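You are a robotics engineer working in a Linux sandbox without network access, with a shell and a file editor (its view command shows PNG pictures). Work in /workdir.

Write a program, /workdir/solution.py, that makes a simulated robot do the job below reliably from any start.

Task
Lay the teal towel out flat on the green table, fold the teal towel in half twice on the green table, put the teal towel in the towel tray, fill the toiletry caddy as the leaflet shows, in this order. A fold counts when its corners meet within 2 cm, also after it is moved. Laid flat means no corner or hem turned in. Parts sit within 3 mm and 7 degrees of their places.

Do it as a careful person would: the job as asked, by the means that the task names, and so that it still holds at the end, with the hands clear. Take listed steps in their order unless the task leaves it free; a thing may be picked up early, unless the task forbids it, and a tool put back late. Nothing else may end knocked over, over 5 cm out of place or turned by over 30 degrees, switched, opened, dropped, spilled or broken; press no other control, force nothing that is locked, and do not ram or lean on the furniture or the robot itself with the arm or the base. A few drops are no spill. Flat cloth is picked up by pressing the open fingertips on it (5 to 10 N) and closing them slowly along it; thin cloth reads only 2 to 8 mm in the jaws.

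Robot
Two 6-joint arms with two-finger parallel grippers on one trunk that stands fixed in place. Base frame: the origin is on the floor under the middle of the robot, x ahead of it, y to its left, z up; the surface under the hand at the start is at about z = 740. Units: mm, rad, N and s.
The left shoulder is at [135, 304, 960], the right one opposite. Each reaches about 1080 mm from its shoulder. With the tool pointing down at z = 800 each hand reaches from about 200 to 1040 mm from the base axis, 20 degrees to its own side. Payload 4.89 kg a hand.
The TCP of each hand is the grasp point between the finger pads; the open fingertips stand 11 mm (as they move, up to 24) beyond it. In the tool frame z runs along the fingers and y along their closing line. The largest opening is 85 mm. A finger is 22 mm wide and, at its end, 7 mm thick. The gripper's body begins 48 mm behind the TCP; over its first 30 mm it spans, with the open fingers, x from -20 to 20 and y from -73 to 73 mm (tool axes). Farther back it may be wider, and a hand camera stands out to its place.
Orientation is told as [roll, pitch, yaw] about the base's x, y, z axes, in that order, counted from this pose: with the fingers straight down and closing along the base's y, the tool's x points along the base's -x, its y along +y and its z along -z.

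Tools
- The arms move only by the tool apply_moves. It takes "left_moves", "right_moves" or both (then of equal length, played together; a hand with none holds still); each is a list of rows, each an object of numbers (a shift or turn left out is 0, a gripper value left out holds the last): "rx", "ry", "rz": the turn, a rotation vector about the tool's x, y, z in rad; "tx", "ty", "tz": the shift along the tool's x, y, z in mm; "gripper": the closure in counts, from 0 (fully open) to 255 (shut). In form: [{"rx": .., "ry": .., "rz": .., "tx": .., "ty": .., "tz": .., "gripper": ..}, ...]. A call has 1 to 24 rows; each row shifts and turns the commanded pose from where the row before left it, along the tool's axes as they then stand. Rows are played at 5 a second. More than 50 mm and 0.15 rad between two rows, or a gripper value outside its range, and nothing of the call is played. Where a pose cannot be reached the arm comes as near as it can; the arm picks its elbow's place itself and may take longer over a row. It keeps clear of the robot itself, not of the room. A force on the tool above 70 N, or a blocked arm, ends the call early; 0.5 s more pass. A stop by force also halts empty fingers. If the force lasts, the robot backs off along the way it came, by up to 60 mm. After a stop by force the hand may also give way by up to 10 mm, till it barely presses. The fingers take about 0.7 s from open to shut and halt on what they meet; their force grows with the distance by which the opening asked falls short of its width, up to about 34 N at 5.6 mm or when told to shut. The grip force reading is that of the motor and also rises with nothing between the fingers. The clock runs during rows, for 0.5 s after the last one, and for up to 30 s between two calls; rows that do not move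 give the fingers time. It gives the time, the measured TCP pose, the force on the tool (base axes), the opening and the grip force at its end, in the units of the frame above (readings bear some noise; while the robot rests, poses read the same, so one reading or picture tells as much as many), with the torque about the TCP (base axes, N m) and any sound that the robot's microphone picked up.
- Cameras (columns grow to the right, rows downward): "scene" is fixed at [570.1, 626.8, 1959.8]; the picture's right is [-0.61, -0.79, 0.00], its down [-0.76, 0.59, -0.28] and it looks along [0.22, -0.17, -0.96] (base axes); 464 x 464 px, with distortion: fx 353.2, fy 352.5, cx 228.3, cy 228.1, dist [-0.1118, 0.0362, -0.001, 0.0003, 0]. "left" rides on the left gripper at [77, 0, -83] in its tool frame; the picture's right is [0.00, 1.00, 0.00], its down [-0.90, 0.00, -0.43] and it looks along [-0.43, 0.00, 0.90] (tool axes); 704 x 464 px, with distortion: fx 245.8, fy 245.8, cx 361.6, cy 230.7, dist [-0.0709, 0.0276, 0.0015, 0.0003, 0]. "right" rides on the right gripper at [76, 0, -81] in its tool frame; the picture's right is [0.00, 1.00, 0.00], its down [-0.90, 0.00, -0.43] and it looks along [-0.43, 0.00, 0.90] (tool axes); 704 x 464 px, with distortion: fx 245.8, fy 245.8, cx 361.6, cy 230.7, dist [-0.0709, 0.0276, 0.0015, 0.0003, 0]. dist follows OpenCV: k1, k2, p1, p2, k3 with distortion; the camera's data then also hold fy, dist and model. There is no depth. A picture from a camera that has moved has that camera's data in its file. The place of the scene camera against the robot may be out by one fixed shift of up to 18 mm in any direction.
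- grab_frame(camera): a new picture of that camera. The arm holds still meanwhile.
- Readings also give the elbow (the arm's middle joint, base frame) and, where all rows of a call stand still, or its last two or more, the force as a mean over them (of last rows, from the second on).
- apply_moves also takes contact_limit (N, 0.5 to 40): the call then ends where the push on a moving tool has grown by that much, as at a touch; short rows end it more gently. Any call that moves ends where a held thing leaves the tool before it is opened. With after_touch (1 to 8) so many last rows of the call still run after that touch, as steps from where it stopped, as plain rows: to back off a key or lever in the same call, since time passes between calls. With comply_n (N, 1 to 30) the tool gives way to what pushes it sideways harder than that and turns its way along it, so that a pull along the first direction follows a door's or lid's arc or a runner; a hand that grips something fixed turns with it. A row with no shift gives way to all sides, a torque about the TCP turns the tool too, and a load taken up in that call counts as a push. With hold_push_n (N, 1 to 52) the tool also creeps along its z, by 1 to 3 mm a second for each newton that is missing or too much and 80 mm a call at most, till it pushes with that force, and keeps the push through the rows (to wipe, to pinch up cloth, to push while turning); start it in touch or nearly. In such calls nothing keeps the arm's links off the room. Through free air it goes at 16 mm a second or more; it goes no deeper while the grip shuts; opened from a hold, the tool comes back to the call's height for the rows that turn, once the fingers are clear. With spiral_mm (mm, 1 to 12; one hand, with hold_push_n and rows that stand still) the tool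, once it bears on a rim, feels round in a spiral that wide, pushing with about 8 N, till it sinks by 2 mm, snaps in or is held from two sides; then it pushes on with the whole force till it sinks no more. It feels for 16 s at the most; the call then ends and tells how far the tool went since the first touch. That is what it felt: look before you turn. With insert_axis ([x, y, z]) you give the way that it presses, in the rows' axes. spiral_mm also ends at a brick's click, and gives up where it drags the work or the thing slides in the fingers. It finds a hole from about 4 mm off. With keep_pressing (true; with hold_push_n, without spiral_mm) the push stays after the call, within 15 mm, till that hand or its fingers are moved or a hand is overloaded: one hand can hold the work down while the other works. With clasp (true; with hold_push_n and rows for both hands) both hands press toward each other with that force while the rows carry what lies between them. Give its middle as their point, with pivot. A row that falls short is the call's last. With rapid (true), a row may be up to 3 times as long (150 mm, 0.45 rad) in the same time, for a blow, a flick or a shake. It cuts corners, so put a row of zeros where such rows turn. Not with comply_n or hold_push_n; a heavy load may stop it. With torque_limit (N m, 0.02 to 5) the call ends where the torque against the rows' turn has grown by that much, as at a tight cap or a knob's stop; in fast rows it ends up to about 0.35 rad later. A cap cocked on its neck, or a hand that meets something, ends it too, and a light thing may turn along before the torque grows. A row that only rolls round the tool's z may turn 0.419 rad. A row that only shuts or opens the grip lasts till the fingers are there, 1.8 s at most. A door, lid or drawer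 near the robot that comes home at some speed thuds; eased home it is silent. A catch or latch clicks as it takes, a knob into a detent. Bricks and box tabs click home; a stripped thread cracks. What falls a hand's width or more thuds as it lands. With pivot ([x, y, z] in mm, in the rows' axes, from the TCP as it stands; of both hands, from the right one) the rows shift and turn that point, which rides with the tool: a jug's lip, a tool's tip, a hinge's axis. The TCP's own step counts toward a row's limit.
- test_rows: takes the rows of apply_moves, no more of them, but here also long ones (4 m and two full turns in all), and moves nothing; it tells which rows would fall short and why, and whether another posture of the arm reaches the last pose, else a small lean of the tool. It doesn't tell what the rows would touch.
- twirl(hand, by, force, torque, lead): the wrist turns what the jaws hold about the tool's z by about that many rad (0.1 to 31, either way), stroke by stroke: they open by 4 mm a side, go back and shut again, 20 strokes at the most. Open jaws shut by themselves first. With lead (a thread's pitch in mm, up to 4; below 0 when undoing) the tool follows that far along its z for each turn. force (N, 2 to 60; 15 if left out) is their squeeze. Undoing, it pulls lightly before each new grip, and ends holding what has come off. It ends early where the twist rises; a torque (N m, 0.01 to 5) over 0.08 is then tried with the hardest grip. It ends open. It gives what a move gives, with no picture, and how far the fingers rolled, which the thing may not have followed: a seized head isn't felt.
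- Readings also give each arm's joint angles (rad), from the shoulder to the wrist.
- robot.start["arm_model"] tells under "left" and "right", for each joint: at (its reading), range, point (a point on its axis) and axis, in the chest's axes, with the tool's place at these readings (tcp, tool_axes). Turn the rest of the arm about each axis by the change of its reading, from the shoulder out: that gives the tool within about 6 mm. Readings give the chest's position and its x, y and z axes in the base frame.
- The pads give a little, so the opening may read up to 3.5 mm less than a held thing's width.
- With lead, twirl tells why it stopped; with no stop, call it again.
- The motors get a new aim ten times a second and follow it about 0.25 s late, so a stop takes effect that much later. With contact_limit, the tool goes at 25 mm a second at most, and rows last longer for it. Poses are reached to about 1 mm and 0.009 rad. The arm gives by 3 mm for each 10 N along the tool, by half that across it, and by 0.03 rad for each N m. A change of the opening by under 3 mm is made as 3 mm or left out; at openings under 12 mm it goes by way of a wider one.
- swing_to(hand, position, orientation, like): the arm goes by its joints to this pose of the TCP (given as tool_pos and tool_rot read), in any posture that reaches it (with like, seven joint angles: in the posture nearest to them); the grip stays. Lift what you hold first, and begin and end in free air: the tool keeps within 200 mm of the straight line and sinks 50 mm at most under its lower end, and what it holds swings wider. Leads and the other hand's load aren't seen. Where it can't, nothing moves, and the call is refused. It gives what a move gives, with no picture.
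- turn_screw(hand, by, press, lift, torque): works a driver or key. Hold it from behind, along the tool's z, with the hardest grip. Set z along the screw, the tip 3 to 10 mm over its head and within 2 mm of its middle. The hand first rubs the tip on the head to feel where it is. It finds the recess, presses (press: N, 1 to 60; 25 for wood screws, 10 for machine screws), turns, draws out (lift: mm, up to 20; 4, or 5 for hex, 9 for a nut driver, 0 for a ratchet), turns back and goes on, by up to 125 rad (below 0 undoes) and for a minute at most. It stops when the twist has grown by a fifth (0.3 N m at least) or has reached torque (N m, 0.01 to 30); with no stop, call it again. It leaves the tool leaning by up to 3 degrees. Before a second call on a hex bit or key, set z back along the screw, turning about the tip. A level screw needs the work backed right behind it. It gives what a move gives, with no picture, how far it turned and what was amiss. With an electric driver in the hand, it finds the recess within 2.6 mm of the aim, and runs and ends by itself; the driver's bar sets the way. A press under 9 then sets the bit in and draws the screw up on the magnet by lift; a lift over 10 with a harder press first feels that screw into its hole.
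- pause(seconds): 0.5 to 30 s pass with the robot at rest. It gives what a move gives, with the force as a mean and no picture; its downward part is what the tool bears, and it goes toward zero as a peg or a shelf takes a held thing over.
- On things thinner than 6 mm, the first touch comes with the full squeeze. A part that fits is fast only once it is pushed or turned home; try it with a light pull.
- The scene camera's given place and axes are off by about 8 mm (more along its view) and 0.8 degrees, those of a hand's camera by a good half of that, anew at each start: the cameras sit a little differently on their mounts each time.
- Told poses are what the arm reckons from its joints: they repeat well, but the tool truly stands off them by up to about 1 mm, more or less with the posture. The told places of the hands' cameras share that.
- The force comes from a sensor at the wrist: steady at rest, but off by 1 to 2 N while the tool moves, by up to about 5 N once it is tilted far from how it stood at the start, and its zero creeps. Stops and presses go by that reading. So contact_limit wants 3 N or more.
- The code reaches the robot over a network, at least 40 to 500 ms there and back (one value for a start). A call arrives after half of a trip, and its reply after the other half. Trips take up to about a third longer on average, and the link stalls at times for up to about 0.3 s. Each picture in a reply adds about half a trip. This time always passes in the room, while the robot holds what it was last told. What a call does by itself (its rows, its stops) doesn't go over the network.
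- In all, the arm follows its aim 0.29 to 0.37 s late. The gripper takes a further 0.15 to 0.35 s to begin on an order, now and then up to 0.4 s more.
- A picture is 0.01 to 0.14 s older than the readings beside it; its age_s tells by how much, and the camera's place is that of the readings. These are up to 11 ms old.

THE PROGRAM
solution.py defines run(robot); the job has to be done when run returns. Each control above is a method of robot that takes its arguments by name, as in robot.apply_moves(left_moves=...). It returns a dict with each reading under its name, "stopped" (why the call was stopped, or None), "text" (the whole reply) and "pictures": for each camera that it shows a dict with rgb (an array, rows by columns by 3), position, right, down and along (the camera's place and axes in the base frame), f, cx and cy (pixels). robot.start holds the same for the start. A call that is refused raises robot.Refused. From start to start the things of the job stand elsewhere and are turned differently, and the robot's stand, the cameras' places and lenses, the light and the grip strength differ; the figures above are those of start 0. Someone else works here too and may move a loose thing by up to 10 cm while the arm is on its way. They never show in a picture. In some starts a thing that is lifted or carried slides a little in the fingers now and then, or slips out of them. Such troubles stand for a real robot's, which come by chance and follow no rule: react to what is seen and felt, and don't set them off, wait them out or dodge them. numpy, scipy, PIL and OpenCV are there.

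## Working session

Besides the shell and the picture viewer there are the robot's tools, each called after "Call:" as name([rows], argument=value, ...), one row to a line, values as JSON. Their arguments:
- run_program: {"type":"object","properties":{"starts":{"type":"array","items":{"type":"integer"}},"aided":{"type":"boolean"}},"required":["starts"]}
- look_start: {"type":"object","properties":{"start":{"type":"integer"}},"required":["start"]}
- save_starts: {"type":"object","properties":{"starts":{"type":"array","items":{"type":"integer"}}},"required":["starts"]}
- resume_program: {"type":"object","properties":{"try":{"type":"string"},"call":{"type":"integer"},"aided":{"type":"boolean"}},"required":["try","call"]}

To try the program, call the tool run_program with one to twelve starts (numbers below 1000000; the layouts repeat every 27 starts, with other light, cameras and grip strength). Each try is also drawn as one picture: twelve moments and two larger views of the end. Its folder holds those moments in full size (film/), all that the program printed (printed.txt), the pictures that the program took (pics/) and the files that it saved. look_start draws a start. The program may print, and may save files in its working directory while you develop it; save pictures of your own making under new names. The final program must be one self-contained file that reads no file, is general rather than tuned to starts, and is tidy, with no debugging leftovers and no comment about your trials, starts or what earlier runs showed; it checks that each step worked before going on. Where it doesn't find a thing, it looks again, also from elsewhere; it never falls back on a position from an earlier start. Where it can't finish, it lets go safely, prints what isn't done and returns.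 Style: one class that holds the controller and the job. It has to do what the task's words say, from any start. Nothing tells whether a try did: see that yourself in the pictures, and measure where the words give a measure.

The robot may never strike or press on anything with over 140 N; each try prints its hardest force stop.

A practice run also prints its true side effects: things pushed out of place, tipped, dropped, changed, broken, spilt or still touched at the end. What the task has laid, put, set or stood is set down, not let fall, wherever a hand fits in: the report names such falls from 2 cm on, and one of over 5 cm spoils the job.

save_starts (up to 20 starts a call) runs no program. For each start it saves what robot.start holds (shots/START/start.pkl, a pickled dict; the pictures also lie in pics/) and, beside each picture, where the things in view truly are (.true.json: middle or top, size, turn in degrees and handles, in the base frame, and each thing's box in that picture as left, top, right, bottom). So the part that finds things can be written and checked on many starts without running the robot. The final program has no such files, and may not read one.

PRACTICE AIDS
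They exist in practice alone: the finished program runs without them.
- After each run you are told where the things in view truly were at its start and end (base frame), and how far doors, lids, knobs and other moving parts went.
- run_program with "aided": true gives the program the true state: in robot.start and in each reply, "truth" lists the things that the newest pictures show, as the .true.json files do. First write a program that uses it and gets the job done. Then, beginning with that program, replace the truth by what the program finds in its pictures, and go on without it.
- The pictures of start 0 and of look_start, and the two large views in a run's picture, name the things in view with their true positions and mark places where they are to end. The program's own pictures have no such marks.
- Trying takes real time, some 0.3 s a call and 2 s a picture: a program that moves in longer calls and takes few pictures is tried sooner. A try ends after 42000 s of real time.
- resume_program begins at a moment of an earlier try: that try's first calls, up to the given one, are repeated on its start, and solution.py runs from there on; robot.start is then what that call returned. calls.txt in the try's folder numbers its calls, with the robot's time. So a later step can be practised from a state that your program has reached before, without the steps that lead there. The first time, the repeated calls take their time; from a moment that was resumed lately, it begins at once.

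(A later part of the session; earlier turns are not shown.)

```bash
cd /workdir && wc -l src/*.py dev/*.py && cat src/00_head.py src/10_motion.py
```

```text
   319 src/00_head.py
    70 src/10_motion.py
   139 src/20_see.py
   383 src/30_towel.py
   181 src/40_caddy.py
   131 dev/base.py
    32 dev/e1.py
    49 dev/e10.py
    41 dev/e11.py
    42 dev/e12.py
    62 dev/e13.py
    71 dev/e14.py
    31 dev/e15.py
    57 dev/e16.py
    38 dev/e17.py
    25 dev/e18.py
    22 dev/e19.py
    25 dev/e2.py
    27 dev/e3.py
    14 dev/e4.py
    29 dev/e5.py
    24 dev/e6.py
    33 dev/e7.py
    10 dev/e8.py
    31 dev/e9.py
    12 dev/lane.py
    19 dev/lay.py
    13 dev/map.py
    50 dev/mock.py
    12 dev/mont.py
    14 dev/r1.py
     8 dev/r2.py
    11 dev/reachtab.py
    14 dev/t1.py
    44 dev/tail1.py
    45 dev/tail2.py
     9 dev/traytab.py
   121 dev/v1.py
    30 dev/v2.py
    23 dev/v3.py
    51 dev/v4.py
    14 dev/v5.py
    19 dev/vis.py
  2395 total
"""Lay a towel flat, fold it twice, put it in its tray and fill a toiletry caddy.

Lengths are in mm and angles in rad. Towel work is planned in table coordinates (u, v):
u runs along the near edge toward the tray, v runs into the table from that edge.
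"""
import itertools
import math
from collections import namedtuple

import cv2
import numpy as np
from scipy import ndimage, optimize
from scipy.spatial.transform import Rotation

PI = math.pi
UP = np.array([0.0, 0.0, 1.0])

# Robot
HANDS = ('left', 'right')
TOOL_DOWN = np.diag([-1.0, 1.0, -1.0])
ARM_BASE = {'left': np.array([60.0, 420.0, 960.0]), 'right': np.array([60.0, -420.0, 960.0])}
MAX_STRETCH = 812.0
MAX_WRIST = 2.9
TIP = 24.0

# Colours as log(R/G), log(B/G), log(G), each relative to the table top
PALETTE = {
    'table': (0, 0, -.1), 'teal': (-.39, .11, -.4), 'board': (.23, -.11, -.1), 'wood': (.33, -.28, 0),
    'dark wood': (.38, -.38, -.8), 'white': (.12, .1, .3), 'grey': (.1, .05, -.5), 'green': (-.27, -.24, -.45),
    'pink': (.53, .22, -.3), 'blue': (-.33, .5, -.5), 'orange': (.6, -.62, -.3), 'lavender': (.24, .38, 0),
    'yellow': (.27, -1, .1), 'terracotta': (.52, -.15, -.25), 'brown': (.41, -.13, -.68)}

# Towel and tray
TOWEL_WIDTH = 295.0
TOWEL_LENGTH = 410.0
LAYER = 5.0
TRAY_INSIDE = (228.0, 288.0)
TRAY_HEIGHT = 28.0
MAP_PITCH = 1.5
MAP = np.stack(np.meshgrid(np.arange(-360, 640, MAP_PITCH), np.arange(-90, 600, MAP_PITCH)), -1)

# inward: the direction that halves the corner; flaw: how far it is from a sharp right angle between straight edges
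Corner = namedtuple('Corner', 'point inward flaw')
Shape = namedtuple('Shape', 'line corners area')

# Caddy: x runs from the leaflet's left to its right, y from front to back
BOARD_HEIGHT = 9.0
CADDY_SIZE = (200.0, 122.0)
CADDY_HEIGHT = 20.0
POCKET_DEPTH = 10.0
POCKET_PLAY = 1.2
BOTTLE_WIDTH = 30.0
BOTTLE_BODY = 62.0

# top: diameter or sides of the top face; foot: the same of what enters a pocket;
# hold: how far the fingertips reach down from the top; seat: height of the foot over the pocket's floor
Part = namedtuple('Part', 'name colour top foot height hold place seat')
PARTS = (
    Part('shampoo', 'green', (22,), (30,), 77, 12, (-72, 35), 0),
    Part('conditioner', 'pink', (22,), (30,), 77, 12, (-24, 35), 0),
    Part('shower gel', 'blue', (22,), (30,), 77, 12, (24, 35), 0),
    Part('body lotion', 'orange', (22,), (30,), 77, 12, (72, 35), 0),
    Part('lip balm tin', 'yellow', (34,), (34,), 23, 8, (72, -27), 0),
    Part('cotton bud pot', 'terracotta', (40,), (40,), 50, 18, (14, -27), 0),
    Part('soap dish', 'white', (58, 46), (58, 46), 20, 6.5, (-60, -27), 0),
    Part('pot lid', 'brown', (42,), None, 17, 7, (14, -27), 42),
    Part('soap', 'lavender', (44, 32), None, 19, 7, (-60, -27), 4))
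BOTTLES = PARTS[:4]


# ---------------------------------------------------------------- geometry

def wrap(angle, period=2 * PI):
    return (angle + period / 2) % period - period / 2


def unit(angle):
    return np.stack([np.cos(angle), np.sin(angle)], -1)


def bearing(vector):
    return math.atan2(vector[1], vector[0])


def norm(vectors):
    return np.linalg.norm(vectors, axis=-1)


def turned(points, angle):
    cos, sin = math.cos(angle), math.sin(angle)
    return np.asarray(points, float) @ np.array([[cos, sin], [-sin, cos]])


def raised(points, z):
    points = np.asarray(points, float)
    return np.concatenate([points, np.broadcast_to(z, points.shape[:-1])[..., None]], -1)


def grid(centre, half, pitch):
    steps = np.arange(-half, half + pitch / 2, pitch)
    return np.stack(np.meshgrid(steps, steps), -1) + centre


def outline(size, count=32):
    """Points and outward normals of a circle (one size) or a rectangle (two), about the origin."""
    if len(size) == 1:
        normals = unit(np.arange(count) * 2 * PI / count)
        return normals * size[0] / 2, normals
    normals = np.repeat(unit(np.arange(4) * PI / 2), count // 4, 0)
    sideways = np.tile(np.linspace(-.7, .7, count // 4), 4)[:, None] * turned(normals, PI / 2)
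    return (normals + sideways) * size / 2, normals


def outside(points, size):
    """How far points lie outside a circle or rectangle about the origin; negative within."""
    if len(size) == 1:
        return norm(points) - size[0] / 2
    return (np.abs(points) - np.divide(size, 2)).max(-1)


def fingertip(opening):
    """How far the fingertips stand beyond the TCP."""
    return np.interp(opening, (23, 44, 58, 85), (24.3, 22.4, 19.8, 11.4))


def attitude(yaw, lean=(0, 0)):
    """Tool axes for a yaw and a lean (a level vector: where the fingers tilt to, and by how much)."""
    turn = Rotation.from_rotvec([lean[1], -lean[0], 0]) * Rotation.from_rotvec([0, 0, yaw])
    return turn.as_matrix() @ TOOL_DOWN


def posture(hand, position, axes):
    """Stretch of the arm, the bearing of its first joint and the turn of its last one for a tool pose."""
    wrist = position - 242 * axes[:, 2] - ARM_BASE[hand]
    radius = math.sqrt(max(wrist[0] ** 2 + wrist[1] ** 2 - 134 ** 2, 1))
    swing = bearing(wrist) + math.atan2(134, radius) * (1 if hand == 'left' else -1)
    ahead = raised(unit(swing), 0)
    link = np.cross(axes[:, 2], np.cross(UP, ahead))
    link /= norm(link)
    turn = math.atan2(np.cross(link, axes[:, 0]) @ axes[:, 2], -link @ axes[:, 0])
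    return math.hypot(radius - 100 * link @ ahead, wrist[2] - 100 * link[2]), swing, turn


def coordinates(hand, position, axes):
    """A pose as position, yaw and lean, the yaw unwrapped so that blending stays in the wrist's range."""
    level = norm(axes[:2, 2])
    lean = axes[:2, 2] * math.atan2(level, -axes[2, 2]) / max(level, 1e-9)
    spin = (attitude(0, lean) @ TOOL_DOWN).T @ axes @ TOOL_DOWN
    yaw = sum(posture(hand, position, axes)[1:])
    return np.r_[position, yaw + wrap(bearing(spin[:, 0]) - yaw), lean]


def azimuth(hand, point):
    return bearing(point[:2] - ARM_BASE[hand][:2])


def distance(hand, point):
    return norm(point[..., :2] - ARM_BASE[hand][:2])


def within_reach(hand, position, axes):
    """The pose, drawn toward the arm's base as far as the arm's length asks."""
    while posture(hand, position, axes)[0] > MAX_STRETCH + 2 and distance(hand, position) > 300:
        position = position - raised(2 * unit(azimuth(hand, position)), 0)
    return position, axes


def aim(hand, tip, yaw, toward, lean=0.0):
    """The pose with the fingertips at a point that leans toward a bearing no more than it has to."""
    for lean in np.arange(lean, max(lean + .01, 1.3), .02):
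        axes = attitude(yaw, lean * unit(toward))
        position = tip - TIP * axes[:, 2]
        if posture(hand, position, axes)[0] < MAX_STRETCH:
            break
    return position, axes


def outward(hand, tip, lean=0.0, roll=0.0):
    """The pose that reaches farthest: leaning away from the arm's base, the camera on top unless rolled."""
    for aside in np.arange(.08, .5, .02):
        toward = azimuth(hand, tip) + (-aside if hand == 'left' else aside)
        pose = aim(hand, tip, toward + PI + roll, toward, lean)
        if abs(posture(hand, *pose)[2]) < MAX_WRIST + .04:
            break
    return pose


# ---------------------------------------------------------------- pictures

def remounted(view, error):
    """The view with its camera shifted and turned by a mount error, in the camera's own axes."""
    position, axes = view['told']
    return dict(view, position=position + error[:3] @ axes, axes=Rotation.from_rotvec(error[3:]).as_matrix() @ axes)


def project(view, points):
    local = (points - view['position']) @ view['axes'].T
    depth = np.maximum(local[..., 2], 1e-3)
    x, y = local[..., 0] / depth, local[..., 1] / depth
    k1, k2, p1, p2, k3 = view['dist']
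    r2 = x * x + y * y
    gain = 1 + k1 * r2 + k2 * r2 ** 2 + k3 * r2 ** 3
    pixels = np.stack([view['cx'] + view['f'] * (x * gain + 2 * p1 * x * y + p2 * (r2 + 2 * x * x)),
                       view['cy'] + view['fy'] * (y * gain + 2 * p2 * x * y + p1 * (r2 + 2 * y * y))], -1)
    return np.where(r2[..., None] < 4, pixels, -1e4)


def sample(view, image, points):
    """An image's values where points (rows by columns by 3) appear; NaN where they are out of sight."""
    return cv2.remap(image, project(view, points).astype(np.float32), None, cv2.INTER_LINEAR,
                     borderMode=cv2.BORDER_CONSTANT, borderValue=(np.nan,) * 4)


def share(views, colours, points):
    """In what share of the views that see them the points have one of these colours."""
    wanted = [list(PALETTE).index(colour) for colour in colours]
    seen = np.array([sample(view, np.where(view['hidden'], np.nan, np.isin(view['label'], wanted)).astype(np.float32),
                            points) for view in views])
    return np.nansum(seen, 0) / np.maximum(np.isfinite(seen).sum(0), 1)


def find_edges(view, points, normals, reach, rising):
    """Search across an outline for its edge; gives which points have one, its pixels and its pixel normals."""
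    steps = np.arange(-reach - .5, reach + .6, .25)
    profiles = sample(view, view['contrast'], points[:, None] + steps[:, None] * normals[:, None])
    slopes = ndimage.gaussian_filter1d(np.nan_to_num(profiles), 2, axis=1, order=1, mode='nearest') * 4
    strength = slopes[..., 0] if rising else norm(slopes)
    rows, best = np.arange(len(points)), strength[:, 2:-2].argmax(1) + 2
    before, peak, after = (strength[rows, best + shift] for shift in (-1, 0, 1))
    found = np.isfinite(profiles).all((1, 2)) & (peak >= np.maximum(before, after)) & (peak > (2 if rising else 5))
    offsets = steps[best] + .125 * np.clip((before - after) / (before - 2 * peak + after - 1e-9), -1, 1)
    edge = (points + offsets[:, None] * normals)[found]
    pixels = project(view, edge)
    across = turned(project(view, edge + .1 * np.cross(normals[found], UP)) - pixels, PI / 2)
    return found, pixels, across / norm(across)[:, None]


def fit_outline(views, model, guess, slack, reaches, rising=False, far_side=False, mount=False):
    """Fit model(parameters) -> (points, normals) to the edges in the views.

    slack holds each parameter's expected spread about the guess. With mount, the last six parameters
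    are the camera's mount error. Gives the parameters and the share of the outline that agrees.
    """
    def cameras(x):
        return [remounted(view, x[-6:]) for view in views] if mount else views

    def misses(x):
        points = model(x)[0]
        return np.concatenate([((project(view, points[used]) - pixels) * across).sum(1)
                               for view, (used, pixels, across) in zip(cameras(x), edges)])

    fitted = guess = np.array(guess, float)
    for reach in reaches:
        points, normals = model(fitted)
        edges, sought = [], 0
        for view in cameras(fitted):
            sight = points - view['position']
            facing = (sight * normals).sum(1) > -.08 * norm(sight) if far_side else np.ones(len(points), bool)
            used = np.flatnonzero(facing & np.isfinite(sample(view, view['contrast'], points[None])[0, :, 0]))
            if len(used):
                found, pixels, across = find_edges(view, points[used], normals[used], reach, rising)
                edges.append((used[found], pixels, across))
            else:
                edges.append((used, np.zeros((0, 2)), np.zeros((0, 2))))
            sought += len(used)
        fitted = optimize.least_squares(lambda x: np.r_[misses(x), (x - guess) / slack * .3], fitted, x_scale=slack,
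                                        loss='cauchy', f_scale=reach / 3).x
    return fitted, (np.abs(misses(fitted)) < .7).sum() / max(sought, 24)


def flat_model(points, normals):
    """Model of a level outline with the parameters x, y, z, yaw."""
    return lambda x: (raised(turned(points, x[3]) + x[:2], x[2]), raised(turned(normals, x[3]), 0))


def match(area, size, pitch):
    """For each cell, how well an area fills a circle or rectangle there and ends around it, and at what yaw."""
    cells = grid(0, pitch * math.ceil((norm(size) / 2 + 7) / pitch), pitch)
    yaws = np.arange(0, PI, PI / 24) if len(size) == 2 else [0.0]
    scores = []
    for yaw in yaws:
        gap = outside(turned(cells, -yaw), size)
        within, around = gap < -1, (gap > 1.5) & (gap < 6)
        scores.append(cv2.filter2D(area, -1, within / within.sum() - around / around.sum(), borderType=cv2.BORDER_CONSTANT))
    return np.max(scores, 0), np.asarray(yaws)[np.argmax(scores, 0)]


def largest(mask):
    labels, count = ndimage.label(mask)
    return labels == np.bincount(labels[mask]).argmax() if count else mask


def straight_line(points):
    """A point on the line through some points, its direction from the first to the last, and their scatter."""
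    centre = points.mean(0)
    _, spread, axes = np.linalg.svd(points - centre, full_matrices=False)
    return centre, axes[0] * np.sign(axes[0] @ (points[-1] - points[0])), spread[1] / math.sqrt(len(points))


def trace(mask):
    """The outline, the convex corners and the area of the largest patch in a mask over MAP."""
    mask = largest(ndimage.binary_opening(mask))
    if mask.sum() < 1500:
        return None
    columns, rows = max(cv2.findContours(mask.astype(np.uint8), cv2.RETR_EXTERNAL, cv2.CHAIN_APPROX_NONE)[0], key=len)[:, 0].T
    line = ndimage.gaussian_filter1d(MAP[rows, columns], 1, axis=0, mode='wrap')
    run = np.cumsum(norm(line - np.roll(line, 1, 0)))
    line = np.stack([np.interp(np.arange(0, run[-1], 2), run, axis, period=run[-1]) for axis in line.T], -1)
    before, after = line - np.roll(line, 9, 0), np.roll(line, -9, 0) - line
    bend = np.arctan2((turned(before, -PI / 2) * after).sum(1), (before * after).sum(1))
    corners = []
    for index in np.flatnonzero((bend > .8) & (bend == ndimage.maximum_filter1d(bend, 19, mode='wrap'))):
        (a, along_a, rough_a), (b, along_b, rough_b) = (
            straight_line(line[(index + side * np.arange(4, 24)) % len(line)]) for side in (-1, 1))
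        point = a + along_a * np.linalg.lstsq(np.c_[along_a, -along_b], b - a, rcond=None)[0][0]
        blunt = norm(line - point).min()
        flaw = 12 * abs(along_a @ along_b) + 3 * (rough_a + rough_b) + blunt
        corners.append(Corner(point if blunt < 10 else line[index], unit(bearing(along_a + along_b)), flaw))
    return Shape(line, corners, cv2.contourArea(line.astype(np.float32)))


class Housekeeper:
    """Controls the robot and does the job."""

    def __init__(self, robot):
        self.robot = robot
        self.reading = robot.start
        self.mount = {camera: np.zeros(6) for camera in (*HANDS, 'scene')}
        self.table_tint = {}
        self.table_z = 740.0
        self.origin = self.heading = self.board = self.caddy = None
        self.taken = np.zeros(MAP.shape[:2], bool)
        self.last_seen = {}
        self.seated = set()

    # ------------------------------------------------------------ moving

    def pose(self, hand):
        rotation = Rotation.from_euler('xyz', self.reading[hand + '_tool_rot'])
        return np.array(self.reading[hand + '_tool_pos'], float), rotation.as_matrix() @ TOOL_DOWN

    def opening(self, hand):
        return self.reading[hand + '_opening']

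    def play(self, rows, **options):
        """Play rows, given by hand; False if a call was stopped."""
        for first in range(0, len(next(iter(rows.values()))), 24):
            moves = {hand + '_moves': rows[hand][first:first + 24] for hand in rows}
            self.reading = self.robot.apply_moves(**moves, **options)
            if self.reading['stopped']:
                return False
        return True

    def move(self, *stations, step=45.0, opening=None, rest=1, **options):
        """Go through stations, each a dict of hand: (position, axes); False if stopped on the way."""
        rows = {hand: [] for hand in stations[0]}
        at = {hand: self.pose(hand) for hand in rows}
        grip = {} if opening is None else {'gripper': round((85 - opening) * 3)}
        for station in stations:
            legs = {hand: (coordinates(hand, *at[hand]), coordinates(hand, *within_reach(hand, *station[hand]))) for hand in rows}
            count = max(math.ceil(max(norm(b[:3] - a[:3]) / step, norm(b[3:] - a[3:]) / .14, .1)) for a, b in legs.values())
            for hand, (a, b) in legs.items():
                for blend in np.linspace(a, b, count + 1)[1:]:
                    position, axes = at[hand]
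                    at[hand] = blend[:3], attitude(blend[3], blend[4:])
                    change = np.r_[(blend[:3] - position) @ axes, Rotation.from_matrix(axes.T @ at[hand][1]).as_rotvec()]
                    rows[hand].append(dict(zip(('tx', 'ty', 'tz', 'rx', 'ry', 'rz'), change.tolist()), **grip))
        return self.play({hand: rows[hand] + [{}] * rest for hand in rows}, **options)

    def shift(self, hands, offset, **options):
        return self.move({hand: (self.pose(hand)[0] + offset, self.pose(hand)[1]) for hand in hands}, **options)

    def set_fingers(self, hands, opening):
        self.play({hand: [{'gripper': round((85 - opening) * 3)}] for hand in hands})

    def go(self, position, axes, **options):
        return self.move({'left': (position, axes)}, **options)

    def park(self, hand):
        """Raise a hand and take it back beside the robot."""
        position, axes = self.pose(hand)
        home = raised(ARM_BASE[hand][:2] + (380, 100 if hand == 'left' else 0), self.table_z + 330)
        inward = (home - position) * (1, 1, 0) * .1
        self.move({hand: (raised((position + inward)[:2], max(position[2], self.table_z + 220)), axes)},
                  {hand: (home, attitude(0 if hand == 'left' else 1.5))}, opening=85, rest=0)

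    def can_turn_to(self, xy, yaw):
        """Whether the left wrist reaches this yaw with the tool upright."""
        return abs(posture('left', raised(xy, 900), attitude(yaw))[2]) < MAX_WRIST
```

```bash
cd /workdir && cat src/20_see.py
```

```text
    # ------------------------------------------------------------ looking

    def world(self, uv, height=0.0):
        """Base-frame points from table coordinates and a height over the table."""
        return raised(self.origin + turned(np.multiply(uv, (1, -1)), self.heading), self.table_z + np.asarray(height))

    def on_table(self, points):
        return turned(np.asarray(points)[..., :2] - self.origin, -self.heading) * (1, -1)

    def look(self, camera='left'):
        picture = self.robot.grab_frame(camera=camera)['pictures'][camera]
        told = picture['position'], np.array([picture['right'], picture['down'], picture['along']])
        view = remounted(dict(picture, told=told), self.mount[camera])
        view['hidden'] = self.gripper_mask(camera, view)
        rgb = cv2.GaussianBlur(picture['rgb'].astype(np.float32), (0, 0), .7)
        tint = np.log(rgb + 6) @ np.float32([[1, 0, 0], [-1, -1, 1], [0, 1, 0]])
        red, blue, light = np.moveaxis(tint, -1, 0)
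        greenish = (red + blue < -.13) & (np.abs(red - blue) < .25) & (light > 4.3)
        if greenish.sum() > self.table_tint.get(camera, (0,))[0]:
            self.table_tint[camera] = greenish.sum(), np.median(tint[greenish], 0)
        tint -= self.table_tint.get(camera, (0, np.float32([-.13, -.1, 5.2])))[1]
        view['label'] = np.argmin([norm((tint - np.float32(colour)) * np.float32([1, 1, .22])) for colour in PALETTE.values()], 0)
        tint[view['hidden']] = rgb[view['hidden']] = np.nan
        view['tint'] = tint
        view['contrast'] = rgb @ np.float32([[1, .3, 1, 0], [0, .3, -1, -1], [-.5, .3, 0, 1]])
        return view

    def gripper_mask(self, camera, view):
        """The pixels of a hand's camera that its own fingers and palm hide."""
        mask = np.zeros(view['rgb'].shape[:2], np.uint8)
        if camera in HANDS:
            position, axes = self.pose(camera)
            margin = 2 if self.mount[camera].any() else 8
            inner, tip = self.opening(camera) / 2, fingertip(self.opening(camera))
            finger = np.array([(inner - margin, tip + margin), (inner + 10 + margin, tip + margin),
                               (inner - margin, tip - 45), (inner + 40 + margin, tip - 46), (85, -62), (25, -62)])
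            for profile in (finger, finger * (-1, 1), [(-45, -46), (45, -46), (-45, -62), (45, -62)]):
                corners = np.array([(x, y, z) for y, z in profile for x in (-12 - margin, 14 + margin)])
                pixels = project(view, position + corners @ axes.T)
                cv2.fillConvexPoly(mask, cv2.convexHull(pixels[pixels[:, 0] > -5e3].astype(np.int32)), 1)
        return mask > 0

    def look_at(self, target, span, turn, lean=0.0, opening=85):
        """A picture from the left hand a span away from a target; turn is the wrist's, lean is away from the camera."""
        yaw = azimuth('left', target) + .2 + turn
        axes = attitude(yaw, -lean * unit(yaw + PI * (abs(turn) < 2)))
        position = target - axes @ (np.array([-.2, 0, .98]) * span + (77, 0, -83))
        self.go(position, axes, opening=opening, rest=2)
        return self.look()

    def find_table(self):
        """Set table coordinates from the scene camera."""
        for _ in range(3):
            for hand in HANDS:
                self.park(hand)
            view = self.look('scene')
            cells = grid((900, 200), 1100, 5)
            tint = sample(view, view['tint'], raised(cells, self.table_z))
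            top = largest(ndimage.binary_opening((norm(tint[..., :2]) < .06) & (np.abs(tint[..., 2]) < .6), iterations=2))
            if not top.any():
                continue
            centre, sides, degrees = cv2.minAreaRect(cells[top].astype(np.float32))
            if min(sides) > 500:
                inward = math.radians(degrees + 90 * (sides[0] > sides[1]))
                inward += PI * (unit(inward) @ centre < 0)
                self.heading = wrap(inward + PI / 2)
                self.origin = centre - unit(inward) * min(sides) / 2
                return view
        raise RuntimeError('the table was not found')

    def table_patch(self, view, side):
        """The middle of the wooden thing that stands on one side of the table's near half (+1: toward u)."""
        cells = grid((side * 330, 310), 300, 5)
        wooden = share([view], ('board', 'wood', 'dark wood', 'orange'), self.world(cells, 10)) > .5
        labels, count = ndimage.label(ndimage.binary_opening(ndimage.binary_closing(wooden, iterations=2), iterations=4))
        if not count:
            return np.array([side * 330.0, 210.0])
        return cells[labels == np.bincount(labels[labels > 0]).argmax()].mean(0)

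    # ------------------------------------------------------------ the caddy's place, and the camera's

    def caddy_outline(self):
        """Edges of the caddy's top that are in the open, with normals that point onto the wood."""
        points, normals = outline(CADDY_SIZE, 48)
        edges = [(points, -normals)]
        for part in PARTS:
            if part.foot and part not in self.seated:
                points, normals = outline(np.add(part.foot, POCKET_PLAY))
                edges.append((points + part.place, normals))
        return tuple(np.vstack(column) for column in zip(*edges))

    def search_caddy(self, view):
        """The caddy's rough x, y, z, yaw in one view, wherever and however it stands."""
        top = self.table_z + BOARD_HEIGHT + CADDY_HEIGHT
        cells = grid(view['position'][:2], 360, 2)
        slopes = np.gradient(sample(view, view['contrast'], raised(cells, top))[..., 0])[::-1]
        slopes = [cv2.GaussianBlur(np.nan_to_num(slope / (np.hypot(*slopes) + 4)), (0, 0), 1) for slope in slopes]
        points, normals = self.caddy_outline()
        best = -1, None
        for yaw in np.arange(-PI, PI, PI / 60):
            columns, rows = np.round(turned(points, yaw) / 2).astype(int).T + 60
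            score = 0
            for slope, weights in zip(slopes, turned(normals, yaw).T):
                kernel = np.zeros((121, 121), np.float32)
                np.add.at(kernel, (rows, columns), weights / len(points))
                score = score + cv2.filter2D(slope, -1, kernel, borderType=cv2.BORDER_CONSTANT)
            if score.max() > best[0]:
                best = score.max(), np.r_[cells.reshape(-1, 2)[score.argmax()], top, yaw]
        return best[1]

    def calibrate(self, near):
        """Look at the caddy from several sides, and fit its place together with the hand camera's mount error."""
        model = flat_model(*self.caddy_outline())
        for offset in ((0, 60), (0, 160), (-120, 60), (0, -40)):
            view = self.look_at(self.world(near + offset), 330, PI / 2)
            caddy, agreement = fit_outline([view], model, self.search_caddy(view), (9, 9, 9, .1), (5, 3, 2), rising=True)
            if agreement < .5:
                continue
            views = [view] + [self.look_at(caddy[:3], 210, turn, lean)
                              for turn, lean in ((2.5, 0), (.5, 0), (.5, .5), (-1.3, .5), (-1.7, 0))]
            fitted, agreement = fit_outline(views, model, np.r_[caddy, np.zeros(6)], (9, 9, 9, .1, 9, 9, 9, .02, .02, .02),
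                                            (9, 9, 5, 3, 2, 1.5), rising=True, mount=True)
            if agreement > .6:
                self.caddy, self.mount['left'] = fitted[:4], fitted[4:]
                self.table_z = self.caddy[2] - CADDY_HEIGHT - BOARD_HEIGHT
                return
        raise RuntimeError('the caddy was not found')

    def track_caddy(self, views):
        """Update the caddy's place from views of it; False if it is not to be seen."""
        model = flat_model(*self.caddy_outline())
        for search in (False, True):
            guess = self.search_caddy(views[-1]) if search else self.caddy
            fitted, agreement = fit_outline(views, model, guess, (5, 5, .3, .05), (3, 2, 1.2), rising=True)
            if agreement > .4:
                self.caddy = fitted
                return True
        return False
```

```bash
cd /workdir && cat src/30_towel.py
```

```text
    # ------------------------------------------------------------ seeing the towel

    def overview(self, centre, span=420, spread=70):
        """Two pictures from above a point of the table, their long side across the table."""
        views = []
        for side in (-1, 1):
            target = self.world(centre + np.array([side * spread, 0]))
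            turn = wrap(self.heading - azimuth('left', target) - .2)
            if posture('left', *self.pose('left'))[2] < turn - PI / 2 and turn > .4:
                turn -= PI
            views.append(self.look_at(target, span, turn))
        return views

    def find_edge(self):
        """Set the table's near edge exactly, from the left hand's camera."""
        for centre in ((0, 130), (0, 60), (0, 220)):
            views = self.overview(np.array(centre), 330)
            top = largest(ndimage.binary_opening(share(views, ('table', 'teal'), self.world(MAP)) > .5, iterations=2))
            edge = MAP[top.argmax(0), np.arange(MAP.shape[1])]
            edge = edge[(np.abs(edge[:, 0]) < 200) & (np.abs(edge[:, 1]) < 80)]
            if len(edge) > 150:
                du, dv, u, v = cv2.fitLine(edge.astype(np.float32), cv2.DIST_HUBER, 0, .01, .01).ravel()
                self.origin, self.heading = self.world((0, v - u * dv / du - .7))[:2], self.heading - math.atan(dv / du)
                return
        raise RuntimeError("the table's edge was not found")

    def see_towel(self, centre=(-20, 230), span=420, layers=1):
        """The towel's shape; also notes what else takes up room on the table."""
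        self.withdraw()
        for offset in ((0, 0), (0, -60), (260, 0), (-160, 0)):
            views = self.overview(np.add(centre, offset), span)
            bare, teal = (share(views, colours, self.world(MAP, layers * LAYER - 2)) for colours in (('table', 'grey'), ('teal',)))
            other = share(views, set(PALETTE) - {'table', 'grey', 'teal'}, self.world(MAP))
            self.taken = ndimage.binary_opening((self.taken & (bare < .4)) | (other > .6), iterations=2) & (MAP[..., 1] > 8)
            shape = trace(teal > .55)
            if shape:
                return shape
        raise RuntimeError('the towel was not found')

    def corner_near(self, views, point, within, layers=1):
        """The towel's corner that lies next to a point."""
        shape = trace(share(views, ['teal'], self.world(MAP, layers * LAYER - 2)) > .55)
        corners = [corner for corner in (shape.corners if shape else []) if norm(corner.point - point) < within]
        if not corners:
            raise RuntimeError('a corner of the towel is not where it should be')
        return min(corners, key=lambda corner: corner.flaw + norm(corner.point - point) / 6), shape

    @staticmethod
    def rectangle(shape):
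        """The shape's corners nearest to those of the box around it: near and far toward -u, near and far toward u."""
        box = cv2.boxPoints(cv2.minAreaRect(shape.line.astype(np.float32)))
        box = [box[(box @ way).argmax()] for way in ((-1, -1), (-1, 1), (1, -1), (1, 1))]
        return [min(shape.corners + [Corner(point, None, 99)], key=lambda corner: norm(corner.point - point) + 40 * (corner.flaw == 99))
                for point in box]

    def is_flat(self, shape):
        a, b, c, d = corners = self.rectangle(shape)
        sides = np.array([norm(one.point - other.point) for one, other in ((a, c), (b, d), (a, b), (c, d))])
        return (max(corner.flaw for corner in corners) < 11 and shape.area > .965 * TOWEL_WIDTH * TOWEL_LENGTH
                and np.abs(sides - np.repeat([TOWEL_WIDTH, TOWEL_LENGTH], 2)).max() < 14 and shape.line[:, 1].min() > 4)

    # ------------------------------------------------------------ room on the table

    def room(self, points):
        """The distance from points of the table to the nearest thing on it other than the towel."""
        free = ndimage.distance_transform_edt(~self.taken) - ndimage.distance_transform_edt(self.taken)
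        columns, rows = np.moveaxis(np.round((points - MAP[0, 0]) / MAP_PITCH).astype(int), -1, 0)
        return MAP_PITCH * free[rows.clip(0, len(free) - 1), columns.clip(0, len(free.T) - 1)]

    def choose_spot(self, size, nearest, farthest, merit):
        """Where the near corner toward -u of a cloth of some size should lie, by free room and a further merit."""
        spots = np.stack(np.meshgrid(np.arange(-280, -60, 2.0), np.arange(nearest, farthest, 4.0)), -1).reshape(-1, 2)
        rim = np.concatenate([np.linspace(a, b, 50) for a, b in (((0, 0), (0, 1)), ((1, 0), (1, 1)), ((0, 1), (1, 1)))]) * size
        return spots[(np.minimum(self.room(spots[:, None] + rim).min(1), 22) + merit(spots)).argmax()]

    def strain(self, hand, points, easy):
        """How far points of the table lie beyond a distance from an arm's base."""
        return np.maximum(distance(hand, self.world(points)) - easy, 0)

    def flat_spot(self):
        return self.choose_spot((TOWEL_WIDTH, TOWEL_LENGTH + 20), 22, 60, lambda spots: (
            -(self.strain('right', spots + (14, 0), 1010) / 20) ** 2 - (self.strain('left', spots + (275, 393), 1030) / 20) ** 2
            + spots[:, 1] / 30))

    # ------------------------------------------------------------ handling cloth

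    def tip(self, hand):
        """A hand's fingertips as u, v and height over the table."""
        position, axes = self.pose(hand)
        tip = position + TIP * axes[:, 2]
        return np.r_[self.on_table(tip), tip[2] - self.table_z]

    def has_cloth(self, hand):
        return 1.2 < self.opening(hand) < 20

    def withdraw(self):
        """Take the empty right hand out of the way."""
        u, v, height = self.tip('right')
        if u > -330 and not self.has_cloth('right'):
            self.move({'right': outward('right', self.world((u - 20, v), max(height, 170)), .3)},
                      {'right': outward('right', self.world((-400, 250), 280), .5)}, rest=0)

    def carry(self, *stations, **options):
        if not self.move(*stations, **options) or not all(map(self.has_cloth, stations[0])):
            raise RuntimeError('the towel slipped from the fingers')

    def pinch(self, poses, opening=35):
        """Pinch up cloth at poses, given by hand, whose fingertips are on the table."""
        def lifted(height):
            return {hand: (position + (height + 11 * norm(axes[:2, 2])) * UP, axes) for hand, (position, axes) in poses.items()}

        self.move(lifted(130), opening=opening, rest=0)
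        self.move(lifted(30), step=30)
        for hand in poses:
            self.move({hand: lifted(-6)[hand]}, step=5, contact_limit=4, rest=0)
        closing = [{'gripper': round(count)} for count in (*np.linspace((85 - opening) * 3, 210, 5), 255)]
        self.play({hand: closing + [{}] * 3 for hand in poses}, hold_push_n=7)
        if not all(map(self.has_cloth, poses)):
            raise RuntimeError('the fingers did not catch the towel')

    def let_go(self, hands, opening=45):
        self.set_fingers(hands, opening)
        self.shift(hands, 90 * UP, step=25, rest=0)

    def abreast(self, u, v, height, width, lean=.3):
        """Both hands side by side, the right one at u, each in the pose that reaches farthest."""
        return {'right': outward('right', self.world((u, v), height), lean),
                'left': outward('left', self.world((u + width, v), height))}

    def put_down(self):
        """Lay what the hands hold along the free lane, its loose end away from the robot, and let go."""
        hands = [hand for hand in HANDS if self.has_cloth(hand)]
        for hand in set(HANDS) - set(hands):
            self.set_fingers([hand], 45)
            self.shift([hand], max(150 - self.tip(hand)[2], 0) * UP, rest=0)
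        if 'left' not in hands:
            self.park('left')
        self.withdraw()
        if not hands:
            return
        height = max(self.tip(hand)[2] for hand in hands)
        if height > 60:
            column = self.flat_spot()[0] + (40 if 'right' in hands else 150)
            width = min(norm(self.tip('left') - self.tip('right')), 230) * (len(hands) - 1)
            path = [self.abreast(column, *station, width) for station in ((330, max(height, 200)), (330, min(height, 470)), (-40, 25))]
            self.move(*({hand: station[hand] for hand in hands} for station in path), step=30)
        self.let_go(hands)

    # ------------------------------------------------------------ laying the towel flat

    def lay_flat(self):
        """Work on the towel till it lies flat; gives its shape."""
        lays, tail_first = 0, False
        for _ in range(14):
            shape = self.see_towel()
            if self.is_flat(shape):
                return shape
            end = self.free_end(shape) if lays < 3 else None
            try:
                if end:
                    lays += 1
                    self.pinch({hand: outward(hand, self.world(corner.point + 18 * corner.inward)) for hand, corner in end.items()})
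                    self.spread(far_end=end['left'].inward[1] < 0)
                else:
                    lays, tail_first = 0, not self.open_out(shape, tail_first)
            except RuntimeError as mishap:
                print(mishap)
                self.put_down()
        raise RuntimeError('the towel could not be laid flat')

    def free_end(self, shape):
        """Two corners of a short edge that the hands can take, by hand; the far end if there is a choice."""
        ends = []
        for right, left in itertools.permutations(shape.corners, 2):
            edge, inward = left.point - right.point, left.inward + right.inward
            if (shape.area > .55 * TOWEL_WIDTH * TOWEL_LENGTH and -35 < norm(edge) - TOWEL_WIDTH < 15 and edge[0] > .8 * norm(edge)
                    and max(left.flaw, right.flaw) < 16 and norm(inward) > 1 and min(left.point[1], right.point[1]) > 15
                    and not self.strain('right', right.point, 1055) and not self.strain('left', left.point, 1085)):
                ends.append((left.flaw + right.flaw + 6 * inward[1], len(ends), {'left': left, 'right': right}))
        return min(ends)[2] if ends else None

    def spread(self, far_end):
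        """Hang the towel from both hands, pull its top edge straight and draw it out over the table."""
        edge, near = self.flat_spot()
        u, (right, left) = edge + 13, (self.tip('right'), self.tip('left'))
        width = min(norm(left - right), 235)
        lifted = {hand: outward(hand, self.world(tip[:2] * .9 + other[:2] * .1, 110))
                  for hand, tip, other in (('left', left, right), ('right', right, left))}
        if far_end:
            hang = (-35, 360)
            self.carry(lifted, self.abreast(u, right[1] - 190, 310, width), self.abreast(u, *hang, width), step=35)
            path = ((-35, 260), (15, 160), (165, 70), (near + 350, 45), (near + 393, 7))
        else:
            hang = (325, 440)
            self.carry(lifted, self.abreast(u, *hang, width), step=30, rest=3)
            path = ((330, 405), (290, 350), (15, 70), (-50, 45))
        self.move({'left': self.abreast(u, *hang, 285)['left']}, step=5, contact_limit=4)
        width = self.tip('left')[0] - u - 5
        self.carry(*(self.abreast(u, *station, width) for station in path), step=30, rest=2)
        self.let_go(HANDS, 35)

    def open_out(self, shape, tail_first):
        """Find a short edge by way of a diagonal, and lay the towel out from it.

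        The lowest point of a hanging towel is a corner. With two opposite corners held apart, the other two
        hang free and can be laid on the table. False if the towel did not hang by a corner and was put back.
        """
        centre = shape.line.mean(0)
        spots = [(corner.point + 16 * corner.inward, -corner.point[1] / 3 if tail_first else corner.flaw) for corner in shape.corners]
        spots = [spot for spot in spots if self.room(spot[0]) > 26 and spot[0][1] > 20 and not self.strain('left', spot[0], 1060)]
        self.pinch({'left': outward('left', self.world(min(spots, key=lambda spot: spot[1])[0] if spots else centre))})
        u = self.flat_spot()[0] + 20
        hang = np.array([u + 110.0, 200])
        hang[0] -= self.strain('right', hang, 1040)
        self.carry(*({'left': outward('left', self.world(*station))}
                     for station in ((self.tip('left')[:2], 110), ((centre + hang) / 2, 380), (hang, 520), (hang, 640))), step=35)
        if not self.take_tail(hang):
            self.put_down()
            return False
        along, across, end = unit(-.35), unit(PI / 2 - .35), np.array([u, 370])
        width = norm(self.tip('left') - self.tip('right')) - 8

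        def held(back, height):
            return {hand: outward(hand, self.world(end - back * across + offset * along, height), lean)
                    for hand, offset, lean in (('right', 0, .8), ('left', width, 0))}

        self.carry(held(270, 350), step=30, rest=6)
        self.carry(held(270, 290), held(210, 230), held(70, 115), held(0, 55), step=25)
        self.let_go(['left'])
        expected = end + 150 * along - 215 * across
        corner, _ = self.corner_near(self.overview(expected + (40, -20), 300, 40), expected, 90)
        self.pinch({'left': outward('left', self.world(corner.point + 18 * corner.inward))})
        self.spread(far_end=False)
        return True

    def take_tail(self, hang):
        """With the right hand, take the lowest corner of the towel that hangs from the left; False if it hangs too short."""
        ahead = raised(unit(azimuth('right', self.world(hang))), 0)
        aside = np.cross(UP, ahead)
        for _ in range(3):
            self.move({'right': outward('right', self.world(hang, 190) - 160 * ahead, 1.3)}, opening=85, rest=8)
            sideways, heights = np.meshgrid(np.arange(-120, 121, 2), np.arange(90, 330, 2))
            points = self.world(hang) + heights[..., None] * UP + sideways[..., None] * aside
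            cloth = largest(ndimage.binary_opening(share([self.look('right')], ['teal'], points) > .5))
            if not cloth.any() or self.tip('left')[2] - heights[cloth].min() < 455:
                return False
            tail = points[cloth & (heights < heights[cloth].min() + 25)].mean(0)
            tail[2] = self.table_z + heights[cloth].min() + 22
            self.move({'right': outward('right', tail - 70 * ahead + 10 * UP, 1.2)},
                      {'right': outward('right', tail + 20 * ahead, 1.2)}, step=20)
            self.set_fingers(['right'], 0)
            if self.has_cloth('right'):
                return True
        return False

    # ------------------------------------------------------------ folding

    def square(self, right, left, height, back=0.0, lean=.2):
        """Both hands at two points, closing across the table, or turned back from that by an angle."""
        tip = self.world(left, height)
        return {'right': outward('right', self.world(right, height), lean, back * .94),
                'left': aim('left', tip, self.heading + PI + back, azimuth('left', tip))}

    def fold_over(self, expected, inset, width, layers, start, reach, end_height):
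        """The towel's lower edge lies on the table: bring the held edge back over it in an arc, and let go."""
        corner, shape = self.corner_near([self.look()], expected, 60, layers)
        along = turned(corner.inward, PI / 4)
        offsets = (shape.line - corner.point) @ np.c_[along, turned(along, -PI / 2)]
        edge = shape.line[(offsets[:, 0] > 10) & (offsets[:, 0] < width) & (np.abs(offsets[:, 1]) < 20)]
        along = straight_line(edge[edge[:, 0].argsort()[::-1]])[1]
        left = corner.point + inset * along
        extra = end_height - 24
        arc = ((-15, reach - 10 + extra / 2), (.35 * reach, .88 * reach + extra / 2), (.68 * reach, .63 * reach + .7 * extra),
               (.865 * reach, .3 * reach + .55 * end_height), (.96 * reach, end_height))
        self.carry(*(self.square(left + width * along + shift, left + shift, height)
                     for shift, height in (((start - back) * turned(along, -PI / 2), height) for back, height in arc)), step=20, rest=2)
        self.let_go(HANDS)
        return corner.point

    def fold_spot(self):
        """Where to make the first fold, so that the hands have room to take its side edge for the second."""
        tall = np.array([self.on_table(pose) for pose, _ in self.last_seen.values() if pose[2] > self.table_z + 45] + [(0, 1e4)])

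        def merit(spots):
            hands = spots[:, None, None] + [[(-20, 17)], [(-20, 172)]]
            gaps = outside(tall - hands, (110, 70)).min((1, 2)) - 15
            return (2 * np.minimum(gaps, 12) - 2 * self.strain('right', spots + (12, 172), 968)
                    - self.strain('left', spots + (280, 250), 1000) / 3 - np.abs(spots[:, 1] - 100) / 100)

        return self.choose_spot((TOWEL_WIDTH + 6, 235), 30, 300, merit)

    def fold_across(self, shape):
        """First fold: take the near corners, lay the far edge down near the robot and bring them back onto it."""
        a, _, c, _ = (corner.point for corner in self.rectangle(shape))
        along = unit(bearing(c - a))
        right, left = a + turned((16, 10), bearing(along)), c + turned((-16, 10), bearing(along))
        width = norm(left - right) - 1
        edge, near = self.fold_spot()
        self.pinch(self.square(right, left, 0, lean=0))

        def held(v, height):
            return self.square((edge + 16, near + v), (edge + 16 + width, near + v), height, lean=.3)

        self.carry(self.square(right + (0, 30), left + (0, 30), 80), held(48, 307), held(-2, 402), step=35, rest=4)
        self.carry(held(18, 377), held(68, 347), held(249, 169), step=25, rest=2)
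        return self.fold_over((edge + TOWEL_WIDTH, near), 10, width, 1, 196, 169, 24)

    def fold_along(self, shape):
        """Second fold: take the side edge, turn the towel in the air, draw it over the table's edge and fold it."""
        a, b, _, _ = (corner.point for corner in self.rectangle(shape))
        slant = bearing(b - a) - PI / 2
        left, right = a + turned((12, 17), slant), a + turned((12, 172), slant)
        width = norm(left - right) - 2
        u = self.choose_spot((210, 170), 30, 31, lambda spots: -self.strain('right', spots + (33, -35), 1040) / 3 + spots[:, 0] / 50)[0] + 33
        self.pinch({'right': outward('right', self.world(right, 6), .22, PI / 2 - .1),
                    'left': aim('left', self.world(left, 6), self.heading + 1.5 * PI, self.heading, .22)}, 40)
        if min(map(self.opening, HANDS)) < 6:
            raise RuntimeError('the fingers caught only one layer')

        def held(at, height, back=0.0):
            return self.square(at, at + width * unit(-back), height, back, .3)

        clear = right[0] + 75 - self.strain('right', right + (75, 0), 1045)
        self.carry(held(right + (30, 0), 70, PI / 2), step=20, rest=0)
        self.carry(held((clear, right[1] - 30), 200, .45 * PI), held((clear, right[1] / 2 + 30), 305, .3 * PI),
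                   held((u, -35), 295), step=30, rest=4)
        self.carry(*(held((u, v), height) for v, height in ((-35, 220), (45, 210), (115, 190), (255, 115))), step=22, rest=2)
        return self.fold_over((u + width + 17, 33), 17, width, 2, 149, 112, 36)

    # ------------------------------------------------------------ into the tray

    def find_tray(self):
        """The tray's middle and its turn, counted so that its short side runs about along u."""
        for centre in ((300, 210), (380, 210), (300, 120), (300, 320)):
            views = self.overview(np.array(centre), 380)
            wood = [share(views, ('board', 'wood', 'dark wood', 'orange', 'brown', 'terracotta', 'white'), self.world(MAP, height)) > .5
                    for height in (0, TRAY_HEIGHT)]
            patch = largest(ndimage.binary_opening(wood[0] & wood[1] & (MAP[..., 0] > 0) & (MAP[..., 1] > 4), iterations=3))
            if patch.any():
                middle, sides, degrees = cv2.minAreaRect(MAP[patch].astype(np.float32))
                if norm(np.sort(sides) - TRAY_INSIDE - 12) < 20:
                    return np.array(middle), wrap(math.radians(degrees + 90 * (sides[0] > sides[1])), PI)
        raise RuntimeError('the towel tray was not found')

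    def sideways(self, point, height, direction, lean):
        """The left hand pointing along a direction of the table, one finger under the other."""
        axes = attitude(self.heading - direction + PI / 2, lean * unit(self.heading - direction))
        return {'left': (self.world(point, height) - TIP * axes[:, 2], axes)}

    def slide_out(self, corner):
        """Slide the folded towel till its loose corners stand out over the table's edge."""
        def pressing(height):
            tip = self.world(corner + (-95, 60), height)
            return {'left': aim('left', tip, self.heading + PI, 0)}

        self.move(pressing(90), opening=35, rest=0)
        self.move(pressing(34), step=25)
        self.move(pressing(0), step=4, contact_limit=3.5, rest=0)
        self.shift(['left'], self.world((0, -42)) - self.world((0, corner[1])), step=12, hold_push_n=3, rest=2)
        self.shift(['left'], 90 * UP, step=25, rest=0)

    def put_in_tray(self, shape):
        """Clamp the folded towel by its loose corners and lay it into the tray."""
        middle, turn = self.find_tray()
        corner = self.rectangle(shape)[2].point
        self.slide_out(corner)
        corner = self.corner_near(self.overview(corner * (1, 0) + (-40, 0), 240, 30), (corner[0], -42), 50, 3)[0].point
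        direction = math.radians(142)
        way, grip = unit(direction), np.array([corner[0] - 40, -13])
        self.move(self.sideways(grip - 60 * way, 140, direction, 1.2), self.sideways(grip - 80 * way, 13, direction, 1.2), opening=85)
        self.move(self.sideways(grip, 11, direction, 1.2), step=15)
        self.set_fingers(['left'], 0)
        self.carry(*(self.sideways(grip + ahead * way, height, direction, 1.2) for ahead, height in ((15, 70), (70, 160), (90, 245))), step=20)
        direction = turn + math.radians(47)
        way = unit(direction)
        grip = middle + turned((-98, -124), turn) + 45 * way
        self.carry(self.sideways(grip + 140 * way, 235, direction - .23, 1.25), step=30, rest=4)
        self.carry(*(self.sideways(grip + ahead * way, height, direction - aside, lean) for ahead, height, aside, lean in (
            (140, 175, .23, 1.25), (85, 120, 0, 1.15), (35, 65, 0, 1.05), (0, 46, 0, 1.0))), step=10, rest=2)
        self.set_fingers(['left'], 28)
        self.move(self.sideways(grip - 55 * way, 55, direction, 1.0), self.sideways(grip - 70 * way, 140, direction, .8), step=12)
        return middle, turn
```

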